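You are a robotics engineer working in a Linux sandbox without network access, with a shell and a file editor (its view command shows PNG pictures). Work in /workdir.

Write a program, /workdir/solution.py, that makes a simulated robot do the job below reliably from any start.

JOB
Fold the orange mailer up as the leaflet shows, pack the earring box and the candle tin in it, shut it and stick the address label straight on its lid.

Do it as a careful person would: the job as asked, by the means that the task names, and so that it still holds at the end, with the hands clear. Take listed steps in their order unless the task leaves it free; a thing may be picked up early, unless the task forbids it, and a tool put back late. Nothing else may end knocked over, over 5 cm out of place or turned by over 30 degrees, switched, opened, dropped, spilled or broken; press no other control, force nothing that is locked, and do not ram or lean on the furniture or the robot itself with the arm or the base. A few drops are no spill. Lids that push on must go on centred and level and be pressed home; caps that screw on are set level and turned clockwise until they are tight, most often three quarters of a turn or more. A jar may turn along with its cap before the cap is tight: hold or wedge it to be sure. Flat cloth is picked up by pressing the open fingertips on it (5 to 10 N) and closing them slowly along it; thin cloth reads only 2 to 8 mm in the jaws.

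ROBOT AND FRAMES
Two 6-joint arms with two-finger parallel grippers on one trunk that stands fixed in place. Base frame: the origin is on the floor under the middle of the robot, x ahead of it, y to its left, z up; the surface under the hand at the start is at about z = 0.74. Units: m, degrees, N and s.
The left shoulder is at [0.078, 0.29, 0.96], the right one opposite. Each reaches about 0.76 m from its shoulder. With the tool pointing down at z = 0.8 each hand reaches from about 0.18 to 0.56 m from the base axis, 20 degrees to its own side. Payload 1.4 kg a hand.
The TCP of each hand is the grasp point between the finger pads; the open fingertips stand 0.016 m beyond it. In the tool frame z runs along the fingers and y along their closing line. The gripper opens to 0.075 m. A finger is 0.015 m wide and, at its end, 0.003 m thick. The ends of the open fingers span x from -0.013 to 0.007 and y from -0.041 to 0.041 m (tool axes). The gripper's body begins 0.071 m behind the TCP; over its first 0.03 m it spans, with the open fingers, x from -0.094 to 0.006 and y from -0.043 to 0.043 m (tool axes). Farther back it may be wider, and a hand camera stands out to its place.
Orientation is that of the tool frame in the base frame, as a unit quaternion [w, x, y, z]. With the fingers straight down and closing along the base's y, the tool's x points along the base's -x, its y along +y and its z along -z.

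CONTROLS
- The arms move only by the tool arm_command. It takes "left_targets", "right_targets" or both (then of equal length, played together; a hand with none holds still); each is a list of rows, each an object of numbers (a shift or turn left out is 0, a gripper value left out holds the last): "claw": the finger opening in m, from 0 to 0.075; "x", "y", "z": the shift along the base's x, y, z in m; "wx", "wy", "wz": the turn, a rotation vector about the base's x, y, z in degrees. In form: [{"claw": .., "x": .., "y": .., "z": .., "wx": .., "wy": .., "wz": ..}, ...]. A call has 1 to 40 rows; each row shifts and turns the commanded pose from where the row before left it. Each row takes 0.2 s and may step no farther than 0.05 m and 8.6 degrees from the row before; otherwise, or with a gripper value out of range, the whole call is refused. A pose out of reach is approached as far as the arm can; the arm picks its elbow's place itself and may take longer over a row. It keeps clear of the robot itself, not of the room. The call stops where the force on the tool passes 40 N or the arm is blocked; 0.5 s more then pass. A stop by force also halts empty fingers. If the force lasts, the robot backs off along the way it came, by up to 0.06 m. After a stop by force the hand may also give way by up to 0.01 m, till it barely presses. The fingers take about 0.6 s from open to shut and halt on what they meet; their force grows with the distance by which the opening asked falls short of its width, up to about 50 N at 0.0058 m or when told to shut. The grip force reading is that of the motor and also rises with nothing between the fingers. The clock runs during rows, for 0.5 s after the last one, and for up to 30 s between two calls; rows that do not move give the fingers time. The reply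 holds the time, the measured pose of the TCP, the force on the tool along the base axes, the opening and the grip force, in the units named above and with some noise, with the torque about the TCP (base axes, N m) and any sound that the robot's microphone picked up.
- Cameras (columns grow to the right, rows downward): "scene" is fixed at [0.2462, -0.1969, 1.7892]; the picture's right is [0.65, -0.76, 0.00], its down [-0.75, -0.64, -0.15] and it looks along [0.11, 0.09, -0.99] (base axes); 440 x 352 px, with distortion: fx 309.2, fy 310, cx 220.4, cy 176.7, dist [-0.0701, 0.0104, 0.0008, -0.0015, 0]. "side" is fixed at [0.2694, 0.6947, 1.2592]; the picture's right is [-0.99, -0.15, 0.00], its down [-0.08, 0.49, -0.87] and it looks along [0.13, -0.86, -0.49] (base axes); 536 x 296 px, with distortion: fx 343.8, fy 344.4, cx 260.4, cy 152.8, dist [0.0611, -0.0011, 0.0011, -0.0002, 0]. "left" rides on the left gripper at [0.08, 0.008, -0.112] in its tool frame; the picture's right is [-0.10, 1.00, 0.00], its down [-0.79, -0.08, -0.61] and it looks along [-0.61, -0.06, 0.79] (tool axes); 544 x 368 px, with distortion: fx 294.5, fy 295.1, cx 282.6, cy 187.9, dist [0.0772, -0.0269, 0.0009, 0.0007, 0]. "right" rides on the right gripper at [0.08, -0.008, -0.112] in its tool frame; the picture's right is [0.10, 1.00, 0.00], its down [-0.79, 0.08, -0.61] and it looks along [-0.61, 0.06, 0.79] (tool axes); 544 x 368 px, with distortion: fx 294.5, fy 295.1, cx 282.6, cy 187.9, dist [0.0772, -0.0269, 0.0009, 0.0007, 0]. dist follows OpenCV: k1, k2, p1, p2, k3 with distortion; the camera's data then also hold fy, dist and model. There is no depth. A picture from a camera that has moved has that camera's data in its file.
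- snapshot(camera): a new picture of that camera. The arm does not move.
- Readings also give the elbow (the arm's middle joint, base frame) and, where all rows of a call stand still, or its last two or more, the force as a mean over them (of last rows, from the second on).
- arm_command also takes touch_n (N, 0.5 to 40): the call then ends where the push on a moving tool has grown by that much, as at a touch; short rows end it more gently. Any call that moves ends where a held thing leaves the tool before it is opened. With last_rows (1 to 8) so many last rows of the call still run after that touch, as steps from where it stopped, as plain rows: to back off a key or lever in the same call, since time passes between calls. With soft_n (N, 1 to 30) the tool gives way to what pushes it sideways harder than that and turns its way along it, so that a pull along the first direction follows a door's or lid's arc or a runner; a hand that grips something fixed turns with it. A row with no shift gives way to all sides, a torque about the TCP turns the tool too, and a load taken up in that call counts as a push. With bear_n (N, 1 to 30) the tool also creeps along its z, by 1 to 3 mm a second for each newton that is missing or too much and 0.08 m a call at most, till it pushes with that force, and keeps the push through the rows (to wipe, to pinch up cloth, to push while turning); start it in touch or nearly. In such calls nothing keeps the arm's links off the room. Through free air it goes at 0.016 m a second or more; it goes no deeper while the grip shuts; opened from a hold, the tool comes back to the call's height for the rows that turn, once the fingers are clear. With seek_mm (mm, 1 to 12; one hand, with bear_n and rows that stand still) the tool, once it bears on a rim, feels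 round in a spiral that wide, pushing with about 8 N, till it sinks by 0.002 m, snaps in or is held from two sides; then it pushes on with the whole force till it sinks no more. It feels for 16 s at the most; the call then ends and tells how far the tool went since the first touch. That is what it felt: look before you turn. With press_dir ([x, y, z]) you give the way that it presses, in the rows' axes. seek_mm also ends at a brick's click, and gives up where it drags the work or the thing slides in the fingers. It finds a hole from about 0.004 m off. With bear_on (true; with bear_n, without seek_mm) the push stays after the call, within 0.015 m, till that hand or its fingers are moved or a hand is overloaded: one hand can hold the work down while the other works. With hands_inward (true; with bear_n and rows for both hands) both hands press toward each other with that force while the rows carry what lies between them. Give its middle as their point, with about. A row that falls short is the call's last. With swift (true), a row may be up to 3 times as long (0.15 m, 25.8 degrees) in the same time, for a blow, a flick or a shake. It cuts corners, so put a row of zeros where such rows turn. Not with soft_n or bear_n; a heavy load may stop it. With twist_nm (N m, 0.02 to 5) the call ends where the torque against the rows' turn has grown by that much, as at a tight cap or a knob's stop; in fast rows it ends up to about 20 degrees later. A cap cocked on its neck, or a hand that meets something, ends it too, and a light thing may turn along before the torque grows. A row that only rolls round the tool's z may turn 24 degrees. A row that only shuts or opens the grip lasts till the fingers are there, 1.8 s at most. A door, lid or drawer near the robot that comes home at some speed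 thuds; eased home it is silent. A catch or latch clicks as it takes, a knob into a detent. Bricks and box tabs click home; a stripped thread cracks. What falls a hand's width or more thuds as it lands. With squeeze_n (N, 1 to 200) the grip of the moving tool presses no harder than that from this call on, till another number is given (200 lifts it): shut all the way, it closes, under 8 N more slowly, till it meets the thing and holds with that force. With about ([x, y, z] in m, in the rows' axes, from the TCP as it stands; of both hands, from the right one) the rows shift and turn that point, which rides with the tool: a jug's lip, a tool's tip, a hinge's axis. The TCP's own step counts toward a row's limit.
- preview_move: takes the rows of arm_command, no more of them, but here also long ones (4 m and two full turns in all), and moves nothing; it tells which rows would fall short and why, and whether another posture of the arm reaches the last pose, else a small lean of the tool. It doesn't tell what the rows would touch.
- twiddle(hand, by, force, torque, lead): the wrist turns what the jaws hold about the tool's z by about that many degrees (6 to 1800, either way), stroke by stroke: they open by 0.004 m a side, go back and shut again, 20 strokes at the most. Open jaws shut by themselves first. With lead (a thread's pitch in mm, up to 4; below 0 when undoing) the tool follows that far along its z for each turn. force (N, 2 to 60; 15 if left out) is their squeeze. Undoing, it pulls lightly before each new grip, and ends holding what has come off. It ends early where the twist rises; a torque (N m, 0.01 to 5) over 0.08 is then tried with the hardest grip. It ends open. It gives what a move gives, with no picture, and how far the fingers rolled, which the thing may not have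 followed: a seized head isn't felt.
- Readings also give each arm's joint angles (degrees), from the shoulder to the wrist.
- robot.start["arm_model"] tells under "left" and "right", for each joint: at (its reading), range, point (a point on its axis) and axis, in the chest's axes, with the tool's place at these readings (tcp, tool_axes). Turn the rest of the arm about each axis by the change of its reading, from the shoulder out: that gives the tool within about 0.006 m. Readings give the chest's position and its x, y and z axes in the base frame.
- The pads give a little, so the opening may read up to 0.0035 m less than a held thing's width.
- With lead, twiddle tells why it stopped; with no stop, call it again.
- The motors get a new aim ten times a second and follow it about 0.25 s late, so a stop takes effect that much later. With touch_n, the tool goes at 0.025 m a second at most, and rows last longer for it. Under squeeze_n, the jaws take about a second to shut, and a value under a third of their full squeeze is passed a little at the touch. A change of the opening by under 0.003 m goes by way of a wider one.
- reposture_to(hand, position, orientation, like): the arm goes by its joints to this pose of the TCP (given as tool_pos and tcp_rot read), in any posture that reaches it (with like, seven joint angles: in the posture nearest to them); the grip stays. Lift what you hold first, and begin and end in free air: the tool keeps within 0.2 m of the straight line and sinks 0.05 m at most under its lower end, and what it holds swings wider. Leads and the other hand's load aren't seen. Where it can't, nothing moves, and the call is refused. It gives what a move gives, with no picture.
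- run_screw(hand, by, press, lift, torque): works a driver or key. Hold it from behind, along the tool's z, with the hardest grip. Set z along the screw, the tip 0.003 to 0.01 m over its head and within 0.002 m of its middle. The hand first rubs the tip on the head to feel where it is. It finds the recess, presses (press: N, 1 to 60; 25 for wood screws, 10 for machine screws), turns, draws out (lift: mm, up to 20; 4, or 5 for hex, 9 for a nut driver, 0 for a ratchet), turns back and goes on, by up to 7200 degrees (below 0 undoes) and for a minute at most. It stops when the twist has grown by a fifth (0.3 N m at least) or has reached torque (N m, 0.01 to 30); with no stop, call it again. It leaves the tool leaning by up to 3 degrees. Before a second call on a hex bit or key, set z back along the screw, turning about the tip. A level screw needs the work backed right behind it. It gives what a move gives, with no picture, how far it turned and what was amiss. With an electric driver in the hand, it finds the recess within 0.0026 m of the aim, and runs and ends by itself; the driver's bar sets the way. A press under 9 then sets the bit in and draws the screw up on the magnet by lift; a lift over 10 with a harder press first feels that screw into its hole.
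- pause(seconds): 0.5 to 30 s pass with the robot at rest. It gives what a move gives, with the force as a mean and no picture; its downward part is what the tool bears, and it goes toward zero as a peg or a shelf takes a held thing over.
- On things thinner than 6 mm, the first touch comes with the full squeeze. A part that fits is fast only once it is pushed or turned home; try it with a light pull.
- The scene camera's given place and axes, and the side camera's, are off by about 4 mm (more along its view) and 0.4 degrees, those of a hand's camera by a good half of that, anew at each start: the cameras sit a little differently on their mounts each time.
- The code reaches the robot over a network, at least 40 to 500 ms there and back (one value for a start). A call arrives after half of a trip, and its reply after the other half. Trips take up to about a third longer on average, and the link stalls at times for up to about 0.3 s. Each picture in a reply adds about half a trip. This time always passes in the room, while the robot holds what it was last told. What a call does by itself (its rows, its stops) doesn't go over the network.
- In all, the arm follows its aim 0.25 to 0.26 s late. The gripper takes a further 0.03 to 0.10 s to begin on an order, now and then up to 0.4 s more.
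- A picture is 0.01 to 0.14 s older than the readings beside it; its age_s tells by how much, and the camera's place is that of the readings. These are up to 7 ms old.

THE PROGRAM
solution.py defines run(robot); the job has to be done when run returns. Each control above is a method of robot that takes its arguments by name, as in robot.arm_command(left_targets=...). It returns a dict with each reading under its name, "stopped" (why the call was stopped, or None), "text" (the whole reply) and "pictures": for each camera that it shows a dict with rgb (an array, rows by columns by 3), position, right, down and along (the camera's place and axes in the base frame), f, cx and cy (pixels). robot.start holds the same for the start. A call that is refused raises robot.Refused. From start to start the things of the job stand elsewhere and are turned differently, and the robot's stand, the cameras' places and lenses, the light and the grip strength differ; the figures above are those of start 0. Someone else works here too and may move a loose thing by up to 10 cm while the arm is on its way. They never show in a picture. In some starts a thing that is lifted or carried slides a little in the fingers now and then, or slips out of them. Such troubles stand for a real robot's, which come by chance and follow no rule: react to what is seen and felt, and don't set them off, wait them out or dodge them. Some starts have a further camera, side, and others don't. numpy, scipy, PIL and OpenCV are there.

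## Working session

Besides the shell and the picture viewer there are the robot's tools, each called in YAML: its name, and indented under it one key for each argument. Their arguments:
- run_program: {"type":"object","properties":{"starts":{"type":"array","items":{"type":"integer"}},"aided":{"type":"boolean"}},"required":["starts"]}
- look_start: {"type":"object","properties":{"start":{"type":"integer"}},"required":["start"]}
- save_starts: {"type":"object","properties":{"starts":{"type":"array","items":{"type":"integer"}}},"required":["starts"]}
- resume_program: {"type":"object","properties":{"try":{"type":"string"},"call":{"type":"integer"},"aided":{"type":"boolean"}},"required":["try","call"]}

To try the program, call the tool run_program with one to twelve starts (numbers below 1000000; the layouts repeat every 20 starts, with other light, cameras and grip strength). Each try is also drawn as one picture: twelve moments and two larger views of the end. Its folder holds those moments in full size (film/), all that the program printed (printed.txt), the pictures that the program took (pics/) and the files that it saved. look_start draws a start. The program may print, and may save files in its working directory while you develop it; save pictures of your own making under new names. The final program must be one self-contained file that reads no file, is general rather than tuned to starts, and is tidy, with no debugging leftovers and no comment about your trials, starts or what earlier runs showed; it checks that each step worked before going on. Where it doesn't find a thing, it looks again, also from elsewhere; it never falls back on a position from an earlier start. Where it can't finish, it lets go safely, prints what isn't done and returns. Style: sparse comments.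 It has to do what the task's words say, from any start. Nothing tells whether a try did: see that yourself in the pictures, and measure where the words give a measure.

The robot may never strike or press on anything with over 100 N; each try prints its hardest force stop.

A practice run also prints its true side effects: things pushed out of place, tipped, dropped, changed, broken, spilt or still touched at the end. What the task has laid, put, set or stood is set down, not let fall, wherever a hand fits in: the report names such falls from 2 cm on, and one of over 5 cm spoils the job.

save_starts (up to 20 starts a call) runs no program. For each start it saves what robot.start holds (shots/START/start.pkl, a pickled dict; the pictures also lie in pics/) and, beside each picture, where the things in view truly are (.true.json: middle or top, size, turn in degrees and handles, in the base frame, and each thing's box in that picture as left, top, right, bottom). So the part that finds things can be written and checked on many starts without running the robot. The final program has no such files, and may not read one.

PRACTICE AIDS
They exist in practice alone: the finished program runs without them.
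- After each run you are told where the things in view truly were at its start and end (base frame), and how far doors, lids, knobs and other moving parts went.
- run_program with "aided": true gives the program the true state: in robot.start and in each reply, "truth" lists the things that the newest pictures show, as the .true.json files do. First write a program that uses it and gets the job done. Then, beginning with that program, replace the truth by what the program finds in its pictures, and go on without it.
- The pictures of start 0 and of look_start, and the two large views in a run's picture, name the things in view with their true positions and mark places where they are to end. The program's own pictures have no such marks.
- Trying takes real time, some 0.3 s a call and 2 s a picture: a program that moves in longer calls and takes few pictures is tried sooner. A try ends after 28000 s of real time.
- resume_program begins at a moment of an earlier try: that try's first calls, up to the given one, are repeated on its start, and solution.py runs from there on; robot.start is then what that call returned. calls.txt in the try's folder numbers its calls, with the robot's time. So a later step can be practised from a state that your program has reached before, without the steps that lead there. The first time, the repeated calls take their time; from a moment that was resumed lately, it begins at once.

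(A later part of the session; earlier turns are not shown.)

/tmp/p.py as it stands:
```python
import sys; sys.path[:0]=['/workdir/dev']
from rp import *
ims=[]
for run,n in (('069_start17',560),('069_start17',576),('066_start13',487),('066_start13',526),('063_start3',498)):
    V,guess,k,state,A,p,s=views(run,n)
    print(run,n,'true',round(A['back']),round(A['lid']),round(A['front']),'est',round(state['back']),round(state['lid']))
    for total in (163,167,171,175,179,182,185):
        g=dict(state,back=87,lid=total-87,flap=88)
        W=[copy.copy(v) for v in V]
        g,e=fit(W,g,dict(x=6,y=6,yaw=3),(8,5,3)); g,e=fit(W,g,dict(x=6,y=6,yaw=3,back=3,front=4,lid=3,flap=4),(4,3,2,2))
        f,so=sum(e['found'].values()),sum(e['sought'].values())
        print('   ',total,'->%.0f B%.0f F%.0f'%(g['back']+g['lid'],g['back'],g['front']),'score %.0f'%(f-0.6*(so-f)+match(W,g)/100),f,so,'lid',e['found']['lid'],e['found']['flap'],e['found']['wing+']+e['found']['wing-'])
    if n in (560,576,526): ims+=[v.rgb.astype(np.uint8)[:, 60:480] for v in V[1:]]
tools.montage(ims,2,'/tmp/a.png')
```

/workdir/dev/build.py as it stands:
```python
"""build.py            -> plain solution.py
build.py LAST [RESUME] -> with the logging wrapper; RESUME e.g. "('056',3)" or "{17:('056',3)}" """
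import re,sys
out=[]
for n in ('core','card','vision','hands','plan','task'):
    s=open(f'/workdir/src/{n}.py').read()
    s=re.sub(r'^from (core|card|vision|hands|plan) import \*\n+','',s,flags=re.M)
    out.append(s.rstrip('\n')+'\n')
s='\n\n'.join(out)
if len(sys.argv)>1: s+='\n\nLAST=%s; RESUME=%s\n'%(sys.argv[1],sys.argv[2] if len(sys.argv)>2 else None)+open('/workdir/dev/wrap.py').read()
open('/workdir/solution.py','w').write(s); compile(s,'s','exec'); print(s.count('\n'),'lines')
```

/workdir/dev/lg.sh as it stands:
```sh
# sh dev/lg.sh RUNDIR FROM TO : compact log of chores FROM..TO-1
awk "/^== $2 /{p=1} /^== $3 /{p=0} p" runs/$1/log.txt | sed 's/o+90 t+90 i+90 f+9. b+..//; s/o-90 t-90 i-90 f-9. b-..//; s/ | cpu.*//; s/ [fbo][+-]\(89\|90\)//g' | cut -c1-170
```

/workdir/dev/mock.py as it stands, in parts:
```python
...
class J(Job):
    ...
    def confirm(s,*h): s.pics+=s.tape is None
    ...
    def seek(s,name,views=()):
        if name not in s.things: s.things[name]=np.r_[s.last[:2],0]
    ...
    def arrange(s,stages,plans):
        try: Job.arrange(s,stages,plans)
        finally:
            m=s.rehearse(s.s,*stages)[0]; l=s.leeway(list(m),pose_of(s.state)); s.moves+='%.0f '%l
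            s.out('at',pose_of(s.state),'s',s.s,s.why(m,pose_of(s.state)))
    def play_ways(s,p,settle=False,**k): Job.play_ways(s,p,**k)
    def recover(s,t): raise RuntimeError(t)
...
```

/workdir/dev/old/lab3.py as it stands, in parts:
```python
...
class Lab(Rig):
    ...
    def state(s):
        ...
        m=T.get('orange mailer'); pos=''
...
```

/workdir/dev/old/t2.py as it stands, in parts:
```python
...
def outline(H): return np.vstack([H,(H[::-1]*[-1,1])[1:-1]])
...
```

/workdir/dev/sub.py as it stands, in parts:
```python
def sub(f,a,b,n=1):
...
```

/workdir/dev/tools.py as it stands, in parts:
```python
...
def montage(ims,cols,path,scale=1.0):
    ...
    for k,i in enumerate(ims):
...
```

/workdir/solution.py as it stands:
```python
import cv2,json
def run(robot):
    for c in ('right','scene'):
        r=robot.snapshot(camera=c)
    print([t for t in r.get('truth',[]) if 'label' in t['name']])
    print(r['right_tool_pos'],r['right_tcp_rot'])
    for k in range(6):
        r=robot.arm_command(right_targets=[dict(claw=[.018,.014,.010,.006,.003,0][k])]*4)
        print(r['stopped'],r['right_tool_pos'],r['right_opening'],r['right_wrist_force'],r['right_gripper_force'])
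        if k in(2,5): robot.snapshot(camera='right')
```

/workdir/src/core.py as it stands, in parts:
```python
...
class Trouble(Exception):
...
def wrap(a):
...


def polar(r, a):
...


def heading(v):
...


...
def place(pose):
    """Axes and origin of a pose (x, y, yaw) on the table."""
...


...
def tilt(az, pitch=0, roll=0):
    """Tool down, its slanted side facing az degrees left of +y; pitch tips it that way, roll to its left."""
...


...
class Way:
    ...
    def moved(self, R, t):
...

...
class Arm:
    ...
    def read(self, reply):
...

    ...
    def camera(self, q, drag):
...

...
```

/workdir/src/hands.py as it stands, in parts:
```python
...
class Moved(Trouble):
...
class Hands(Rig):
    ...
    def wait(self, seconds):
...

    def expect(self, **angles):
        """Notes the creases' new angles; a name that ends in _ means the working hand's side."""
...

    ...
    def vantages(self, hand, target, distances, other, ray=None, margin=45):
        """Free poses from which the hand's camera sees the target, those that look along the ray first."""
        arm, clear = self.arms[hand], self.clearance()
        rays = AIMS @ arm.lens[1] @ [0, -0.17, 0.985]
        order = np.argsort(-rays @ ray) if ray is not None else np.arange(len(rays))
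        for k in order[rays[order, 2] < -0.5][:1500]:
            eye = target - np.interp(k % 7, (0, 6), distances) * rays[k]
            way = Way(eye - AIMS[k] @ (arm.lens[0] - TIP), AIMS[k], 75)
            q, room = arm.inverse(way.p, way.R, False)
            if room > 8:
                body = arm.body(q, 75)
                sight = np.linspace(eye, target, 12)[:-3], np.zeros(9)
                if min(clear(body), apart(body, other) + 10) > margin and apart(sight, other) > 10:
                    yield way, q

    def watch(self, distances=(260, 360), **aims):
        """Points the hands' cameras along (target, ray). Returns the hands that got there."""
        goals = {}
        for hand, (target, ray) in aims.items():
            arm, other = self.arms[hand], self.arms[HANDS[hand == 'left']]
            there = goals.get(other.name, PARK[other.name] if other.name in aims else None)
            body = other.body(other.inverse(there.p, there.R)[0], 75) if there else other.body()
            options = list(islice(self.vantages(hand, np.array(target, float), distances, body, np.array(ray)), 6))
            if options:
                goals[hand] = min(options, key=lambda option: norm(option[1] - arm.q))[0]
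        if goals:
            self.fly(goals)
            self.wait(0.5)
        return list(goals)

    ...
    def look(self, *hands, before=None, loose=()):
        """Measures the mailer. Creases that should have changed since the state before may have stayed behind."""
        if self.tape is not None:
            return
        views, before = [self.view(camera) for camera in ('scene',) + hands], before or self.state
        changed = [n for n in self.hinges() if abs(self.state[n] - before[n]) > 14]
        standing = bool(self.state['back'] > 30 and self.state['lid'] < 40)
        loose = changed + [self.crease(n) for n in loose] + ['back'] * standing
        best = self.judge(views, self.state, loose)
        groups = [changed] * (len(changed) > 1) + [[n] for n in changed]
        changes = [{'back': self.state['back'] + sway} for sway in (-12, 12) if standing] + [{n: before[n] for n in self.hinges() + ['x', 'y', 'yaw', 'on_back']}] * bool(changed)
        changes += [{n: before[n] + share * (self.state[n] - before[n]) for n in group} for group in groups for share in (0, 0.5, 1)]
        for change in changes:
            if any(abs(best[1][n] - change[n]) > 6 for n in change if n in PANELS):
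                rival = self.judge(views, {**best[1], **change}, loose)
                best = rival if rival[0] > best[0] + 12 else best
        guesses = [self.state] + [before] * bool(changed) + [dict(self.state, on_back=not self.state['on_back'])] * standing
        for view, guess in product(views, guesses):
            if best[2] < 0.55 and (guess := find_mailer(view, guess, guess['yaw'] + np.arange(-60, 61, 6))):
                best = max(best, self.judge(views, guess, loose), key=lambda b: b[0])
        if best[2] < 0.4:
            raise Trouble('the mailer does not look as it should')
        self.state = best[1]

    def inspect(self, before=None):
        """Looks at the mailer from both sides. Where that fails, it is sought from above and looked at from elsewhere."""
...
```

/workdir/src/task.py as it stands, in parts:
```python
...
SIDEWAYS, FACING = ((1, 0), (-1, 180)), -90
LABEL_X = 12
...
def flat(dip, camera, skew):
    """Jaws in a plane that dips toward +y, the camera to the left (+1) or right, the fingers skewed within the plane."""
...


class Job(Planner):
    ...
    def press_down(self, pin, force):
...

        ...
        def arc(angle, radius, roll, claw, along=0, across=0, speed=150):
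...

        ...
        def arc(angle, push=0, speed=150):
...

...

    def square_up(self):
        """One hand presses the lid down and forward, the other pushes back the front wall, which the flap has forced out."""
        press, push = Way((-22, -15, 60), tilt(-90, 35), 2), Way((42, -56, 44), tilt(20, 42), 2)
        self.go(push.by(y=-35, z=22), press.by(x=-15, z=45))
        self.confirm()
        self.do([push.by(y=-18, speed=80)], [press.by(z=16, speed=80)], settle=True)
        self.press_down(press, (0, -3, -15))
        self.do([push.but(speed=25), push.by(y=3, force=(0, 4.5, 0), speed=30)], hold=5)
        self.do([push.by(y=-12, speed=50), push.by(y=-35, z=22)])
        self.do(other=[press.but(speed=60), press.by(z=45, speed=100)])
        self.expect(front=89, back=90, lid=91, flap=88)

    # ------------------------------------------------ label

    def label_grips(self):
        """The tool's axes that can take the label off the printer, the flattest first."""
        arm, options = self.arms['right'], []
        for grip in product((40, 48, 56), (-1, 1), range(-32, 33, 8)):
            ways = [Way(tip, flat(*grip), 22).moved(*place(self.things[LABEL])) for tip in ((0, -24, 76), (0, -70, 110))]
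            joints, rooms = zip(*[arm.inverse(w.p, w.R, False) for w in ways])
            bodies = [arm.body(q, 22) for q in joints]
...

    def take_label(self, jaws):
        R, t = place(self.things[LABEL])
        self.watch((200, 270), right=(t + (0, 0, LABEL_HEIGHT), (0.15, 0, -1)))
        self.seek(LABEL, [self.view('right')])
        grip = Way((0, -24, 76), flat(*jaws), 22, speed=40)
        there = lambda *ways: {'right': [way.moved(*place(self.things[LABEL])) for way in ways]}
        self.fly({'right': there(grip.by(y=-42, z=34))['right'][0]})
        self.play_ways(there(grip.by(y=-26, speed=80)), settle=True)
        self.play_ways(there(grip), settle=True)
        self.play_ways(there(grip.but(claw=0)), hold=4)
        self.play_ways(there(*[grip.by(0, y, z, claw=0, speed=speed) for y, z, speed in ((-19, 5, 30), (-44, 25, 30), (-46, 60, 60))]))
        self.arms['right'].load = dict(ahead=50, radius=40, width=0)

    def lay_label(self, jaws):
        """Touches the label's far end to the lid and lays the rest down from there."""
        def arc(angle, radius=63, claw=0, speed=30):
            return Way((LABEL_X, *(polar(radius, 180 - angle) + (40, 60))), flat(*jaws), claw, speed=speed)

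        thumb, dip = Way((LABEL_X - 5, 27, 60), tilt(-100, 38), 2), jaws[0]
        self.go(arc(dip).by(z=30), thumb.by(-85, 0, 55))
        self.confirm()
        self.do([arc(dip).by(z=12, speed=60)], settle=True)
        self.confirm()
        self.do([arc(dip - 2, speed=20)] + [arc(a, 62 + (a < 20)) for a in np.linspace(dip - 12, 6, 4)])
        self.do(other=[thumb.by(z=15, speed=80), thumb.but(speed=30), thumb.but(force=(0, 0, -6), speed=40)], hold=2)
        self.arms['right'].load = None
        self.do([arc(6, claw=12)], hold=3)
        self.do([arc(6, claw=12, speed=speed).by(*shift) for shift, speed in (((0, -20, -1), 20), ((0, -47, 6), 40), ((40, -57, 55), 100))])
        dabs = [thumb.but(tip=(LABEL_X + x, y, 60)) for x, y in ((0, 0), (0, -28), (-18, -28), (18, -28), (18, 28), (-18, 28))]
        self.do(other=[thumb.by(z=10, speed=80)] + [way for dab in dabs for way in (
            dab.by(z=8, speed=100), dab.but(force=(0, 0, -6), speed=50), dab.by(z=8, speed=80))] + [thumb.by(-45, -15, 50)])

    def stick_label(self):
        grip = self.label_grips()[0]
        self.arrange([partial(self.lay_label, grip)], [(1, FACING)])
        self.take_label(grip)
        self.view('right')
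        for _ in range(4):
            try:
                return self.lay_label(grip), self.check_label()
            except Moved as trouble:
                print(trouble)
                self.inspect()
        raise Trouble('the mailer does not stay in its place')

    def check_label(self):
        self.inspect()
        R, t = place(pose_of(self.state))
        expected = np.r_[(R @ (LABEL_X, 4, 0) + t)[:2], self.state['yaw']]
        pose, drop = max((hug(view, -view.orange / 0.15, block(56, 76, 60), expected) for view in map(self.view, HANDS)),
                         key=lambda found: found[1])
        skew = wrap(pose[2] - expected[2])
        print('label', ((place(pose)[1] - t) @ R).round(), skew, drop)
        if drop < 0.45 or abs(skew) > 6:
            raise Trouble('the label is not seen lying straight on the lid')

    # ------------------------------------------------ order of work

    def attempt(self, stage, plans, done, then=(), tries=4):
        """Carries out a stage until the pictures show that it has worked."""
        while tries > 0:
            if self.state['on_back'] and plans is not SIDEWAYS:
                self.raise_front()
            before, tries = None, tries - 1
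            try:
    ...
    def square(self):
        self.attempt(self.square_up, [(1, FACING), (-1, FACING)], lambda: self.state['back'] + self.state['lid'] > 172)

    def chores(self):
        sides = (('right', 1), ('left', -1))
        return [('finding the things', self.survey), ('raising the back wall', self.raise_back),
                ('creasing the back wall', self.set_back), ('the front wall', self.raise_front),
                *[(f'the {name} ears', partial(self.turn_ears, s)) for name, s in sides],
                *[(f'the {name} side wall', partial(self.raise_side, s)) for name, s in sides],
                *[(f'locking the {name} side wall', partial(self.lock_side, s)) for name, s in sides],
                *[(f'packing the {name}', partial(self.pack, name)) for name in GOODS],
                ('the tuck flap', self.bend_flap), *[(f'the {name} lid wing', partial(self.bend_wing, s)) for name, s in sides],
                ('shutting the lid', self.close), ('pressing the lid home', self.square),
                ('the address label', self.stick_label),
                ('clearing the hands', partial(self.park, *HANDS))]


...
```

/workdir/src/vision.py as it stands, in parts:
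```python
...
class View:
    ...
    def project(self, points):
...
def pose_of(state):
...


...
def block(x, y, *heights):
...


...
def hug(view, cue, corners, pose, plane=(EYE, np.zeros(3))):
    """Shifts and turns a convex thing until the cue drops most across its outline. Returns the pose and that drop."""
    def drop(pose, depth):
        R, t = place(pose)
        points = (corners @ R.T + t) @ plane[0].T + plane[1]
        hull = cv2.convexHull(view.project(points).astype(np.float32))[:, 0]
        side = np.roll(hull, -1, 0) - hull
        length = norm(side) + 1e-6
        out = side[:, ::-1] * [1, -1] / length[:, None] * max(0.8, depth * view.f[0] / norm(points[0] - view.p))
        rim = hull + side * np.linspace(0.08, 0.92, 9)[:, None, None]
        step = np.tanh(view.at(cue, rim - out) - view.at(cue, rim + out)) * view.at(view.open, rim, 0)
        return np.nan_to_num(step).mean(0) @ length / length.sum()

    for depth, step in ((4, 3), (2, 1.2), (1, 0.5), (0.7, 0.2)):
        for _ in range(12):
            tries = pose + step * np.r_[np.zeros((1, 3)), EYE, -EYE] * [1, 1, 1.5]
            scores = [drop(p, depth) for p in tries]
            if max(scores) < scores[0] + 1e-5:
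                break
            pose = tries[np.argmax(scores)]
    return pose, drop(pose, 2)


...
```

View /tmp/a.png

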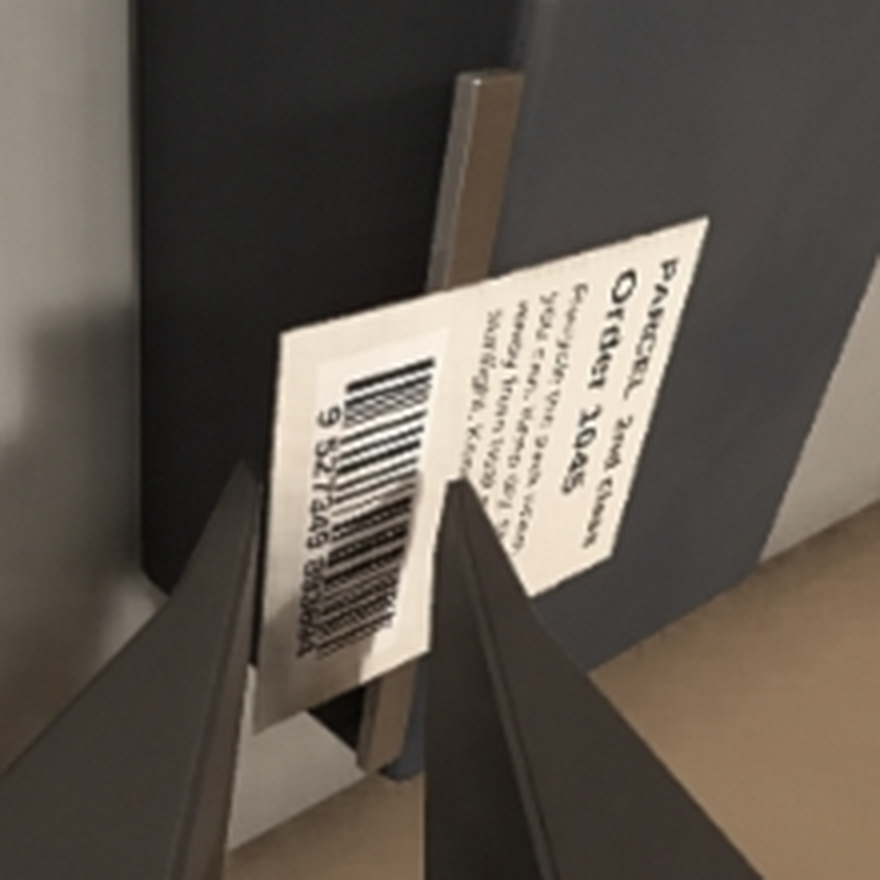

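```bash
cd /workdir; sed -i "s/round(A\['front'\])/round(A.get('front',0))/" /tmp/p.py; python /tmp/p.py
```

```text
069_start17 560 true 85 84 0 est 86 95
    163 ->161 B86 F88 score 1132 681 893 lid 102 41 4
    167 ->170 B86 F88 score 1209 709 851 lid 94 26 21
    171 ->170 B86 F88 score 1193 697 845 lid 95 14 20
    175 ->170 B86 F88 score 1188 689 835 lid 94 5 20
    179 ->178 B86 F88 score 1144 642 782 lid 61 0 0
    182 ->181 B86 F88 score 1139 636 774 lid 58 0 0
    185 ->184 B86 F88 score 1132 628 765 lid 50 0 0Traceback (most recent call last):
  File "/tmp/p.py", line 6, in <module>
    print(run,n,'true',round(A['back']),round(A['lid']),round(A.get('front',0)),'est',round(state['back']),round(state['lid']))
                             ~^^^^^^^^
KeyError: 'back'
```

```bash
cd /workdir; sed -i "s/round(A\['back'\])/round(A.get('back',0))/" /tmp/p.py; python /tmp/p.py
```

```text
069_start17 560 true 85 84 0 est 86 95
    163 ->161 B86 F88 score 1132 681 893 lid 102 41 4
    167 ->170 B86 F88 score 1209 709 851 lid 94 26 21
    171 ->170 B86 F88 score 1193 697 845 lid 95 14 20
    175 ->170 B86 F88 score 1188 689 835 lid 94 5 20
    179 ->178 B86 F88 score 1144 642 782 lid 61 0 0
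    182 ->181 B86 F88 score 1139 636 774 lid 58 0 0
    185 ->184 B86 F88 score 1132 628 765 lid 50 0 0
069_start17 576 true 0 90 88 est 86 89
    163 ->162 B86 F92 score 1059 610 789 lid 83 40 5
    167 ->166 B86 F92 score 1065 616 804 lid 87 32 7
    171 ->172 B86 F92 score 1112 638 793 lid 87 23 11
    175 ->175 B86 F92 score 1128 625 736 lid 54 23 7
    179 ->177 B86 F92 score 1084 582 695 lid 42 3 1
    182 ->181 B86 F92 score 1094 588 694 lid 41 1 0
    185 ->185 B86 F92 score 1092 578 671 lid 37 0 0
066_start13 487 true 0 86 0 est 90 93
    163 ->168 B90 F89 score 1259 865 1075 lid 115 74 10
    167 ->172 B90 F89 score 1309 898 1082 lid 117 80 12
    171 ->173 B90 F89 score 1325 905 1074 lid 116 85 8
    175 ->179 B90 F89 score 1332 899 1048 lid 106 87 0
    179 ->182 B90 F89 score 1333 899 1045 lid 106 87 0
    182 ->183 B90 F89 score 1331 901 1053 lid 106 86 0
    185 ->188 B90 F89 score 1238 811 969 lid 105 0 0
066_start13 526 true 0 91 84 est 91 92
    163 ->168 B92 F88 score 889 726 878 lid 93 49 11
    167 ->172 B92 F88 score 972 779 886 lid 100 56 19
    171 ->174 B92 F88 score 999 798 893 lid 101 60 14
    175 ->174 B92 F88 score 1002 800 891 lid 100 62 11
    179 ->183 B92 F88 score 974 763 839 lid 85 48 0
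    182 ->186 B92 F88 score 927 716 791 lid 84 6 0
    185 ->189 B91 F88 score 919 709 786 lid 83 2 0
063_start3 498 true 90 93 85 est 92 93
    163 ->168 B90 F88 score 1121 681 842 lid 80 30 11
    167 ->172 B90 F88 score 1198 725 839 lid 89 49 8
    171 ->174 B91 F88 score 1232 749 852 lid 93 51 9
    175 ->174 B91 F88 score 1227 747 853 lid 93 51 8
    179 ->182 B91 F88 score 1198 701 782 lid 61 28 0
    182 ->184 B91 F88 score 1213 716 796 lid 61 45 0
    185 ->188 B90 F88 score 1170 673 754 lid 61 0 0
```

View /tmp/a.png

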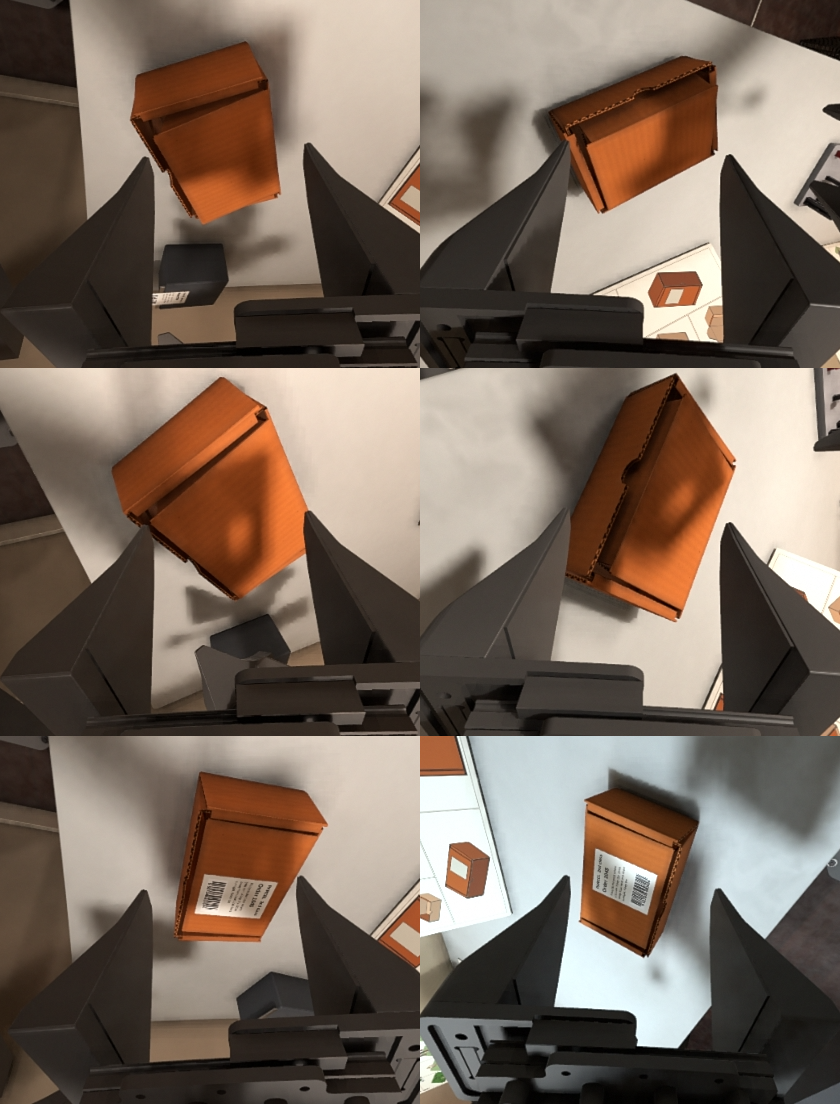

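```bash
cd /workdir; cat dev/sub.py; cat > /tmp/e.py <<'E'
import sys; sys.path[:0]=['dev']
from sub import sub
sub('vision','''    """Shifts and turns a convex thing until the cue drops most across its outline. Returns the pose and that drop."""
    def drop(pose, depth):
        R, t = place(pose)
        points = (corners @ R.T + t) @ plane[0].T + plane[1]
''','''    """Shifts and turns a convex thing until the cue drops most across its outline. Returns the pose and that drop.

    A fourth entry of the pose adds so many percent to the thing's distance from the camera.
    """
    def drop(pose, depth):
        R, t = place(pose)
        points = (corners @ R.T + t) @ plane[0].T + plane[1]
        points += sum(pose[3:]) / 100 * (points.mean(0) - view.p)
''')
sub('vision','''    for depth, step in ((4, 3), (2, 1.2), (1, 0.5), (0.7, 0.2)):
        for _ in range(12):
            tries = pose + step * np.r_[np.zeros((1, 3)), EYE, -EYE] * [1, 1, 1.5]
''','''    moves = np.diag([1, 1, 1.5, 1][:len(pose)])
    for depth, step in ((4, 3), (2, 1.2), (1, 0.5), (0.7, 0.2)):
        for _ in range(12):
            tries = pose + step * np.r_[0 * moves[:1], moves, -moves]
''')
s=open('src/task.py').read()
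a=s.index('    def square_up(self):'); b=s.index('    # ------------------------------------------------ label')
s=s[:a]+'''    def square_up(self):
        """Squeezes front and back wall upright, so that the flap binds, and holds the lid down while its crease sets."""
        press, push = Way((-22, -15, 60), tilt(-90, 35), 2), Way((42, -56, 44), tilt(20, 42), 2)
        self.go(push.by(y=-35, z=22), press.by(x=-15, z=50))
        self.confirm()
        self.do([push.by(y=-18, speed=80)], [press.by(z=24, speed=80)], settle=True)
        self.press_down(press, (0, 0, -16))
        self.do([push.but(speed=25)])
        self.do([push.by(y=2, force=(0, 6.5, 0), speed=30)], [press.by(y=-4, force=(0, -7.5, -16), speed=30)], hold=8)
        self.do([push.by(y=-6, speed=50), push.by(y=-35, z=22)], [press.by(y=-4, force=(0, -1, -14), speed=50)])
        self.wait(30)
        self.do(other=[press.by(y=-4, speed=60), press.by(y=-4, z=45, speed=100)])
        self.expect(front=89, back=90, lid=91, flap=88)

'''+s[b:]
a=s.index('    def take_label(self, jaws):'); b=s.index('    def lay_label(self, jaws):')
s=s[:a]+'''    def take_label(self, jaws):
        """Pinches the end that overhangs the printer's peel bar and draws the label off."""
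        def there(*ways):
            return {'right': [way.moved(rz(pose[2]), middle) for way in ways]}

        self.watch((200, 270), right=(place(self.things[LABEL])[1] + (0, 0, LABEL_HEIGHT), (0.15, 0, -1)))
        self.seek(LABEL, [self.view('right')])
        pose, grip = self.things[LABEL], Way((0, -25, 1), flat(*jaws), 22, speed=40)
        middle = np.r_[pose[:2], LABEL_HEIGHT]
        self.fly({'right': there(grip.by(y=-42, z=34))['right'][0]})
        self.play_ways(there(grip.by(y=-26, z=3, speed=80)), settle=True)
        view = self.view('right')
        pose, drop = hug(view, view.rgb[..., 0] / 90, block(56, 76, LABEL_HEIGHT), np.r_[pose, 0])
        print('near', pose - np.r_[self.things[LABEL], 0], drop)
        if drop < 0.4 or abs(pose[3]) > 7:
            raise Moved('the label is not in front of the fingers')
        middle = np.r_[pose[:2], LABEL_HEIGHT]
        middle += pose[3] / 100 * (middle - view.p)
        self.play_ways(there(grip.by(y=-18), grip), settle=True)
        self.view('right')
        self.play_ways(there(grip.by(y=2, z=5, claw=13, speed=20)), hold=1)
        self.play_ways(there(grip.by(y=2.5, z=6, claw=0)), hold=4, squeeze_n=6, firm=True)
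        self.play_ways(there(*[grip.by(0, y, z, claw=0, speed=speed) for y, z, speed in (
            (2, 6, 2), (-19, 9, 30), (-44, 25, 30), (-46, 60, 60))]), squeeze_n=200)
        self.arms['right'].load = dict(ahead=50, radius=40, width=0)

    def label_way(self, jaws, angle, radius=63, claw=0, speed=30):
        """The jaws on an arc about the place of the label's far end."""
        return Way((LABEL_X, *(polar(radius, 180 - angle) + (40, 60))), flat(*jaws), claw, speed=speed)

    def label_turn(self, jaws):
        """How far the label has turned in the jaws, as the left hand sees it over the lid; None if it is not there."""
        over = self.label_way(jaws, jaws[0]).by(z=30)
        self.go(over)
        axes = rz(self.state['yaw']) @ rx(-jaws[0])
        plane = axes, self.arms['right'].tip() + 25 * axes[:, 1]
        if not self.watch((220, 300), left=(plane[1], (-0.1, -0.3, -1))):
            return 0
        self.confirm('left')
        view = self.view('left')
        pickle.dump((view.p, view.R, view.open, plane), open('held.pkl', 'wb'))
        pose, drop = max((hug(view, -view.orange / 0.15, block(56, 76, 0), np.array([0, 0, spin]), plane) for spin in (-16, 0, 16)),
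                         key=lambda found: found[1])
        print('held', pose, drop)
        return pose[2] + wrap(heading(axes[:, 0]) - self.state['yaw']) if drop > 0.25 else None

'''+s[b:]
open('src/task.py','w').write(s)
sub('task','''        def arc(angle, radius=63, claw=0, speed=30):
            return Way((LABEL_X, *(polar(radius, 180 - angle) + (40, 60))), flat(*jaws), claw, speed=speed)

        thumb, dip =''','''        arc = partial(self.label_way, jaws)
        thumb, dip =''')
sub('task','''        self.view('right')
        for _ in range(4):
            try:
                return self.lay_label(grip), self.check_label()''','''        for _ in range(4):
            try:
                print('turn', self.label_turn(grip))
                return self.lay_label(grip), self.check_label()''')
sub('hands','''        changes += [{n: before[n] + share''','''        changes += [{'lid': self.state['lid'] - 12}] * bool(self.state['lid'] > 80 and hands)
        changes += [{n: before[n] + share''')
E
python /tmp/e.py; python dev/build.py 18 "('069',16)"; python -c "import ast;ast.parse(open('solution.py').read())"; cat dev/mock.py | head -60
```

```text
def sub(f,a,b,n=1):
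    f='/workdir/src/'+f+('' if f.endswith('.py') else '.py') if '/' not in f else f
    s=open(f).read(); assert s.count(a)>=1,(f,a); open(f,'w').write(s.replace(a,b) if n==0 else s.replace(a,b,n))
2245 lines
import sys,pickle,time,traceback; sys.path.insert(0,'/workdir/src'); sys.path.insert(0,'/workdir/dev')
from task import *
import plan,tools,hands
np.set_printoptions(suppress=True,precision=0,linewidth=200)
class M:
    class Refused(Exception): pass
    def __init__(s,d): s.start=d; s.P={h:[*Arm(h,d).seen,75] for h in HANDS}; s.t=0; s.n=0; s.w=2.2
    def reply(s):
        r={'stopped':None,'text':'click'}; s.n+=1
        for h,(p,R,c) in s.P.items():
            x,y,z,w=Rotation.from_matrix(R).as_quat(); r.update({h+'_tool_pos':(p+TABLE)/1000,h+'_tcp_rot':[w,x,y,z],h+'_opening':max(c,s.w)/1000})
        return r
    def arm_command(s,**k):
        for h in HANDS:
            for r in k.get(h+'_targets',()):
                p,R,c=s.P[h]; s.P[h]=[p+1000*np.array([r['x'],r['y'],r['z']]),turn([r['wx'],r['wy'],r['wz']])@R,r['claw']*1000]
                q,room=solve(*s.P[h][:2],SIDE[h])
                if min(room,(q-LIMITS[:,0]).min(),(LIMITS[:,1]-q).min())<0: s.bad=getattr(s,'bad',0)+1
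        s.t+=.2*max(len(k.get(h+'_targets',())) for h in HANDS)+.8
        return s.reply()
    def pause(s,seconds): s.t+=seconds; return s.reply()
class J(Job):
    def survey(s):
        n=s.n; T=tools.truth(n); P=lambda k:np.array([*np.array(T[k]['centre'][:2])*1000,T[k]['yaw']])
        s.state=posed(FLAT,P('orange mailer')); s.things={k:P(k) for k in (BOX,TIN,LABEL)}
        pic=s.robot.start['pictures']['scene']
        s.room=Room([View(pic,*camera_of(pic),[a.body() for a in s.arms.values()],(1,1))],[],s.state,s.things)
        s.room.front=FRONT.get(n,s.room.front); s.fly(PARK)
        s.out('room',s.room.front,s.room.right,pose_of(s.state))
    def out(s,*a):
        if V: print('   ',*a)
    def look(s,*h,**k): s.pics+=(1+len(h))*(s.tape is None)
    def confirm(s,*h): s.pics+=s.tape is None
    def view(s,*a): s.pics+=1
    def check_label(s): pass
    def settle(s,*a,**k): pass
    def seek(s,name,views=()):
        if name not in s.things: s.things[name]=np.r_[s.last[:2],0]
    def pick(s,name,hand,way,width):
        plan.find=lambda *a:(s.things[name],2); pw=s.play_ways
        def f(p,**k):
            if k.get('squeeze_n')==20: s.robot.w=width
            pw(p,**k)
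        s.play_ways=f; s.out('pick',name,s.things[name],hand,round(s.ease(hand,way,name))); Job.pick(s,name,hand,way,width); del s.play_ways; s.moves+='p'
    def put(s,name,hand,way): s.out('put',way.tip); Job.put(s,name,hand,way); s.robot.w=2.2; s.last=way.tip
    def shove(s,path):
        Job.shove(s,path); s.out('shove',path[0],'->',pose_of(s.state),'of',path[-1]); s.moves+='s'
    def why(s,moments,pose):
        R,t=place(pose); r=min((m,k,j) for k,mo in enumerate(moments) for j,m in enumerate(s.margins(mo,R,t)))
        return '%.0f #%d.%d/%d %s'%(*r,len(moments),{h[0]:w.tip.round().astype(int).tolist() for h,w in moments[r[1]][0].items()} if r[0]<ENOUGH else '')
    def arrange(s,stages,plans):
        try: Job.arrange(s,stages,plans)
        finally:
            m=s.rehearse(s.s,*stages)[0]; l=s.leeway(list(m),pose_of(s.state)); s.moves+='%.0f '%l
            s.out('at',pose_of(s.state),'s',s.s,s.why(m,pose_of(s.state)))
    def play_ways(s,p,settle=False,**k): Job.play_ways(s,p,**k)
    def recover(s,t): raise RuntimeError(t)
FRONT={}
V='-v' in sys.argv
if __name__=='__main__':
```

resume_program:
  try: "069_start17"
  call: 560
  aided: true

```text
start 17: the program ran to its end; ended at 1086 s after 60 calls; force stops 0; side effects: none; picture: runs/071_start17/film.png
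truly, at the start (base frame, m): orange mailer middle [0.376, -0.01, 0.741], turned -97.0 degrees; earring box middle [0.351, 0.301, 0.748], turned -130.0 degrees; orange mailer inside top [0.38, -0.011, 0.743], turned -97.0 degrees; candle tin middle [0.451, 0.268, 0.748], turned -139.0 degrees; address label middle [0.388, -0.325, 0.815], turned -88.0 degrees; orange mailer right front ear middle [0.285, -0.102, 0.741], turned to -0.0 degrees (shut 90.0, open 0.0); orange mailer front wall middle [0.296, 0.0, 0.741], turned to 0.0 degrees (shut 90.0, open 0.0); orange mailer right outer wall middle [0.362, -0.122, 0.741], turned to -0.0 degrees (shut 90.0, open 0.0); orange mailer right wall top middle [0.358, -0.154, 0.741], turned to -0.0 degrees (shut 90.0, open 0.0); orange mailer right inner wall middle [0.354, -0.185, 0.741], turned to -0.0 degrees (shut 90.0, open 0.0); orange mailer left inner wall middle [0.398, 0.165, 0.741], turned to -0.0 degrees (shut 90.0, open 0.0); orange mailer left wall top middle [0.394, 0.134, 0.741], turned to -0.0 degrees (shut 90.0, open 0.0); orange mailer left front ear middle [0.31, 0.101, 0.741], turned to -0.0 degrees (shut 90.0, open 0.0); orange mailer left outer wall middle [0.39, 0.102, 0.741], turned to -0.0 degrees (shut 90.0, open 0.0); orange mailer right back ear middle [0.442, -0.121, 0.741], turned to 0.0 degrees (shut 90.0, open 0.0); orange mailer back wall middle [0.456, -0.02, 0.741], turned to -0.0 degrees (shut 90.0, open 0.0)
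truly, at the end (base frame, m): orange mailer middle [0.396, 0.009, 0.741], turned -59.0 degrees; earring box middle [0.414, -0.019, 0.751], turned -148.0 degrees; orange mailer inside top [0.4, 0.011, 0.743], turned -59.0 degrees; address label middle [0.408, 0.001, 0.799], turned -59.0 degrees; orange mailer left wall top middle [0.355, 0.078, 0.799], turned to 91.4 degrees (shut 90.0, open 0.0); orange mailer left outer wall middle [0.354, 0.081, 0.771], turned to 89.5 degrees (shut 90.0, open 0.0); orange mailer left inner wall middle [0.357, 0.075, 0.771], turned to 87.9 degrees (shut 90.0, open 0.0); orange mailer left lid wing middle [0.362, 0.069, 0.776], turned to 97.6 degrees (shut 90.0, open 0.0); orange mailer front wall middle [0.352, -0.018, 0.77], turned to 88.8 degrees (shut 90.0, open 0.0); label feeder middle [0.433, -0.323, 0.777], turned -88.0 degrees; orange mailer tuck flap middle [0.354, -0.016, 0.769], turned to 88.2 degrees (shut 90.0, open 0.0); orange mailer lid middle [0.397, 0.009, 0.797], turned to 91.3 degrees (shut 90.0, open 0.0); orange mailer right wall top middle [0.438, -0.06, 0.799], turned to 90.5 degrees (shut 90.0, open 0.0); orange mailer right lid wing middle [0.432, -0.049, 0.776], turned to 100.7 degrees (shut 90.0, open 0.0); orange mailer right inner wall middle [0.436, -0.057, 0.771], turned to 88.8 degrees (shut 90.0, open 0.0); orange mailer right outer wall middle [0.439, -0.063, 0.771], turned to 89.5 degrees (shut 90.0, open 0.0)
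truly, parts that move: orange mailer right front ear turns from 90 (shut) to 0 (open) degrees: -0 at the start, -0 to 89.4 on the way, 89.4 at the end; orange mailer front wall turns from 90 (shut) to 0 (open) degrees: 0 at the start, 0 to 90.6 on the way, 88.8 at the end; orange mailer right outer wall turns from 90 (shut) to 0 (open) degrees: -0 at the start, -0 to 89.5 on the way, 89.5 at the end; orange mailer right wall top turns from 90 (shut) to 0 (open) degrees: -0 at the start, -0 to 91.7 on the way, 90.5 at the end; orange mailer right inner wall turns from 90 (shut) to 0 (open) degrees: -0 at the start, -0 to 88.8 on the way, 88.8 at the end; orange mailer left inner wall turns from 90 (shut) to 0 (open) degrees: -0 at the start, -0 to 87.9 on the way, 87.9 at the end; orange mailer left wall top turns from 90 (shut) to 0 (open) degrees: -0 at the start, -0 to 93.1 on the way, 91.4 at the end; orange mailer left front ear turns from 90 (shut) to 0 (open) degrees: -0 at the start, -0 to 89.4 on the way, 89.4 at the end
near [ 2. -1. -1. -2.] 0.8263708
held [-2.  5.  2.] 0.809523
turn 2.9908213742273233
label [12.  6.  0.] -1.8000000000000114 0.97551095
reached the end
```

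```bash
cd /workdir; sh dev/lg.sh 071_start17 16 19 | cut -c1-200; ls runs/071_start17/pics | tail -22 | grep png | tr '\n' ' '; python -c "
import sys; sys.path[:0]=['dev']
import tools,glob,cv2
f=sorted(glob.glob('runs/071_start17/pics/*.png')); print([x[-13:] for x in f])"
```

```text
== 16 pressing the lid home call 560 t 953 cpu 1
  AT 560 (394 8 -60) s 1 leeway 19
  LOOK 563 (394 8 -60)  F86 B86 L95 T78  w+90  w-90 | true (0 1 0) F84 L84 T90 t+91 w+101 t-92 i-87 w-98
    566 r(42 -74 44) e(-1 -1 -0) F(-1 -3 1) o1.9 l(-22 -15 84) e(-2 1 -2) F(1 -0 1) o1.5 | (0 1 -0) 
    567 l(-22 -15 60) e(-1 -0 -1) F(-5 -1 20) o1.5 | (1 1 -0) L97 T81
    568 r(42 -56 44) e(-1 -7 -1) F(1 -4 3) o1.9 | (1 1 -0) 
    569 r(42 -54 44) e(1 -3 0) F(0 -7 1) o1.6 l(-22 -19 60) e(-2 -5 -1) F(-0 5 14) o1.5 | (1 1 -0) F89 L92 T88 t+91
    570 r(42 -91 66) e(1 2 2) F(0 1 -1) o2.0 l(-22 -19 60) e(-1 -2 -0) F(1 -0 10) o1.5 | (1 1 -0) B91
    572 l(-22 -19 105) e(-1 -2 -1) F(2 1 -2) o1.5 | (1 1 -0) 
  LOOK 578 l r (395 7 -60)  F89 B92 L84 T88  w+89  w-90 | true (0 0 -0) F89 L91 T88 t+91 i+89 w+101 t-91 i-88 w-98
== 17 the address label call 578 t 1010 cpu 1
  AT 578 (395 7 -60) s 1 leeway 30
  SEEK 581 address label (387 -326 -88) (388 -325 75 -88 0)
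    584 r(260 -219 79) e(0 -1 -0) F(1 -0 2) o21.9 | (0 0 -0) i+89
    588 r(271 -197 78) e(1 1 0) F(-1 -1 1) o21.9 | (0 0 -0) 
    590 r(272 -195 83) e(-2 -2 0) F(0 -0 -2) o12.8 | (0 0 -0) 
    591 r(272 -195 84) e(1 0 3) F(-1 1 0) o0.9 | (0 0 -0) 
    592 r(249 -237 138) e(-1 -0 3) F(-1 1 -2) o0.8 | (0 0 -0) 
  LOOK 598 l (396 6 -60)  F89 B91 L78 T88  w+89  w-90 | true (-1 -1 0) F89 B91 L91 T88 t+91 i+89 w+101 t-91 i-88 w-98
  LOOK 602 (395 6 -60)  F89 B89 L79 T88  w+89  w-90 | true (-1 -0 0) F89 B91 L91 T88 t+91 i+89 w+101 t-91 i-88 w-98
    605 r(12 -2 119) e(1 3 3) F(-0 -0 0) o0.8 | (-1 -1 0) 
  LOOK 606 (395 7 -60)  F89 B89 L79 T88  w+89  w-90 | true (0 -0 0) F89 B91 L91 T88 t+91 i+89 w+101 t-91 i-88 w-98
    607 r(12 -23 67) e(-0 4 3) F(0 0 2) o0.9 | (-1 -1 0) 
    608 l(7 27 60) e(1 3 4) F(-3 -0 13) o1.4 | (-1 -1 0) 
    609 r(12 -23 67) e(-0 4 2) F(-0 -0 1) o11.5 | (-1 -1 0) 
    610 r(52 -80 122) e(1 -0 3) F(-0 -0 -2) o11.5 | (-1 0 0) 
    612 l(-38 12 110) e(2 -1 1) F(2 1 -1) o1.4 | (-2 1 1) 
  LOOK 617 l r (396 9 -59)  F89 B91 L82 T84  w+88  w-90 | true (0 -0 -0) F89 L91 T88 t+90 i+89 w+101 t-91 i-88 w-98
== 18 clearing the hands call 619 t 1082 cpu 3
END 620 1085.8
645_right.png 653_scene.png 654_left.png 655_left.png 658_scene.png 662_scene.png 671_scene.png 672_left.png 673_right.png 674_left.png 675_right.png ['614_right.png', '618_scene.png', '632_scene.png', '/633_left.png', '634_right.png', '637_right.png', '641_right.png', '645_right.png', '653_scene.png', '/654_left.png', '/655_left.png', '658_scene.png', '662_scene.png', '671_scene.png', '/672_left.png', '673_right.png', '/674_left.png', '675_right.png']
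```

```bash
cd /workdir; python -c "
import sys; sys.path[:0]=['dev']
import tools,glob,cv2
ims=[cv2.imread('runs/071_start17/pics/%s.png'%f)[...,::-1].copy() for f in ('641_right','645_right','655_left','675_right')]
tools.montage(ims,2,'/tmp/a.png')"
```

```text
(no output)
```

View /tmp/a.png

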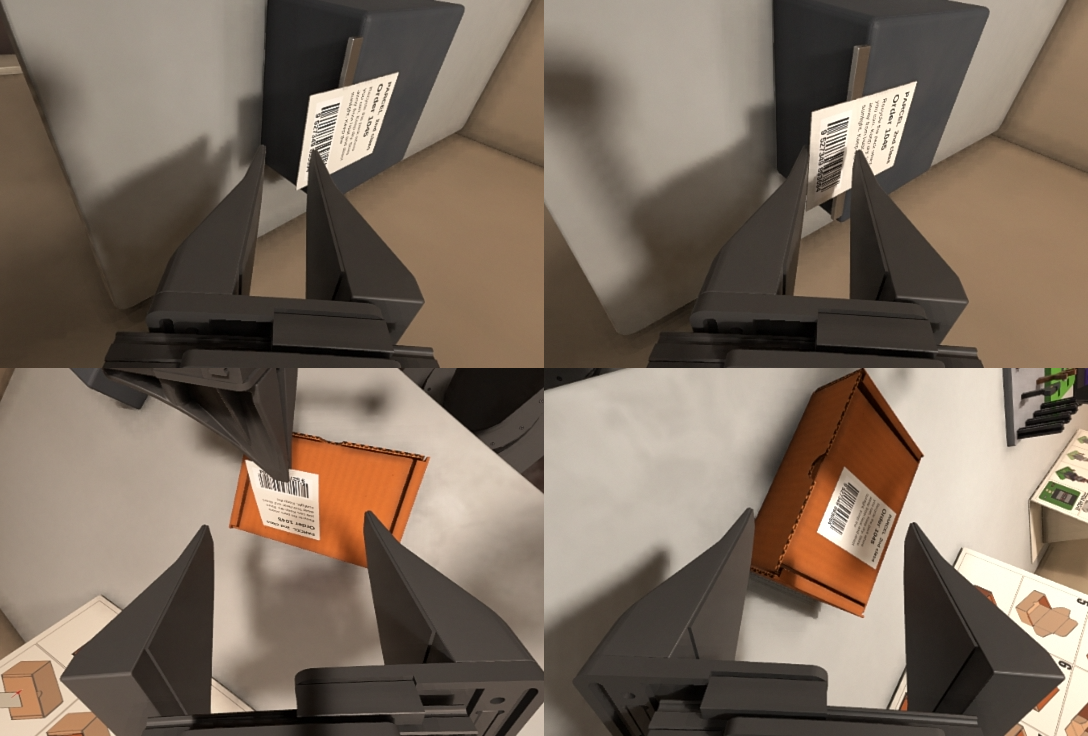

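```bash
cd /workdir; cat > /tmp/e.py <<'E'
import sys; sys.path[:0]=['dev']
from sub import sub
sub('hands','''        changes += [{'lid': self.state['lid'] - 12}] * bool(self.state['lid'] > 80 and hands)
''','')
sub('hands','''        for k in order[rays[order, 2] < -0.5][:1500]:''','''        for k in order[rays[order, 2] < (-0.5 if ray is None else max(-0.5, ray[2]))][:1500]:''')
sub('task','''    # ------------------------------------------------ label
''','''    def lid_gap(self):
        """How far the lid's front stands up over the walls, from the outline that a hand sees from low beside the mailer."""
        R, t = place(pose_of(self.state))
        for hand in HANDS:
            if self.watch((300, 400), **{hand: (t + (0, 0, 60), R @ (SIDE[hand], 0, -0.3))}):
                view = self.view(hand)
                columns = np.array([[(72 * SIDE[hand], y, z) for z in np.arange(40, 100, 0.25)] for y in (-40, 40)]) @ R.T + t
                front, rear = np.cumprod(view.at(view.vote, view.project(columns), 0) > 0, 1).sum(1) / 4
                print('gap', hand, front, rear, ((view.p - t) @ R).round())
                if 8 < rear < 40:
                    return front - rear
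        return 100 * np.sin(np.radians(178 - self.state['back'] - self.state['lid']))

    # ------------------------------------------------ label
''')
sub('task','''        self.play_ways(there(grip.by(y=-18), grip), settle=True)
        self.view('right')
''','''        self.play_ways(there(grip.by(y=-18), grip), settle=True)
''')
sub('task','''        over = self.label_way(jaws, jaws[0]).by(z=30)
        self.go(over)
''','''        self.go(self.label_way(jaws, jaws[0]).by(x=-22, z=25))
''')
sub('task','''        pickle.dump((view.p, view.R, view.open, plane), open('held.pkl', 'wb'))
''','')
s=open('src/task.py').read()
a=s.index('    def stick_label(self):'); b=s.index('    def check_label(self):')
s=s[:a]+'''    def stick_label(self):
        jaws, arm = self.label_grips()[0], self.arms['right']
        for _ in range(6):
            try:
                if not arm.load:
                    self.arrange([partial(self.lay_label, jaws)], [(1, FACING)])
                    self.take_label(jaws)
                spin = self.label_turn(jaws)
                if spin is None:
                    raise Trouble('the label is not in the fingers')
                self.lay_label((*jaws[:2], jaws[2] - spin * (abs(spin) > 6)))
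                break
            except Trouble as trouble:
                if isinstance(trouble, Moved) and arm.load:
                    print(trouble)
                else:
                    self.recover(trouble)
                self.inspect()
                if not arm.load and self.label_skew() is not None:
                    break
        skew = self.label_skew()
        if skew is None or abs(skew) > 8:
            raise Trouble('the label is not seen lying straight on the lid')

'''+s[b:]
a=s.index('    def check_label(self):'); b=s.index('    # ------------------------------------------------ order of work')
s=s[:a]+'''    def label_skew(self):
        """The label's turn on the lid; None if it is not seen there."""
        self.inspect()
        R, t = place(pose_of(self.state))
        expected = np.r_[(R @ (LABEL_X, 4, 0) + t)[:2], self.state['yaw']]
        pose, drop = max((hug(view, -view.orange / 0.15, block(56, 76, 60), expected) for view in map(self.view, HANDS)),
                         key=lambda found: found[1])
        print('label', ((place(pose)[1] - t) @ R).round(), wrap(pose[2] - expected[2]), drop)
        return wrap(pose[2] - expected[2]) if drop > 0.45 else None

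'''+s[b:]
open('src/task.py','w').write(s)
sub('task','''lambda: self.state['back'] + self.state['lid'] > 172)
''','''lambda: self.lid_gap() < 4)

    def keep_shut(self):
        if self.lid_gap() > 4:
            self.square()
''')
sub('task','''                ('the address label', self.stick_label),
''','''                ('the address label', self.stick_label), ('keeping the lid shut', self.keep_shut),
''')
sub('hands','''            arm, other = self.arms[hand], self.arms[HANDS[hand == 'left']]
''','''            arm, other = self.arms[hand], self.arms[HANDS[hand == 'left']]
            if arm.load:
                continue
''')
sub('/workdir/dev/mock.py','''    def check_label(s): pass
''','''    def label_skew(s): return 0
    def lid_gap(s): return 0
    def label_turn(s,jaws): return 0
    def take_label(s,jaws): s.arms['right'].load=dict(ahead=50,radius=40,width=0)
''')
E
python /tmp/e.py; python dev/build.py 19; OMP_NUM_THREADS=1 python dev/mock.py 3 14
```

```text
2270 lines
3 front 168 ps30 30 30 s24 24 26 26 30 30 30 p30 p21 29 25 s30 18 30  | t 755 calls 301 pics 96 cpu 10 bad 0
FAIL pressing the lid home the mailer cannot be brought within reach
14 front 258 s30 30 30 s24 23 18 21 30 30 30 p30 p18 s29 25 28 -6  | t 645 calls 269 pics 89 cpu 8 bad 0
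```

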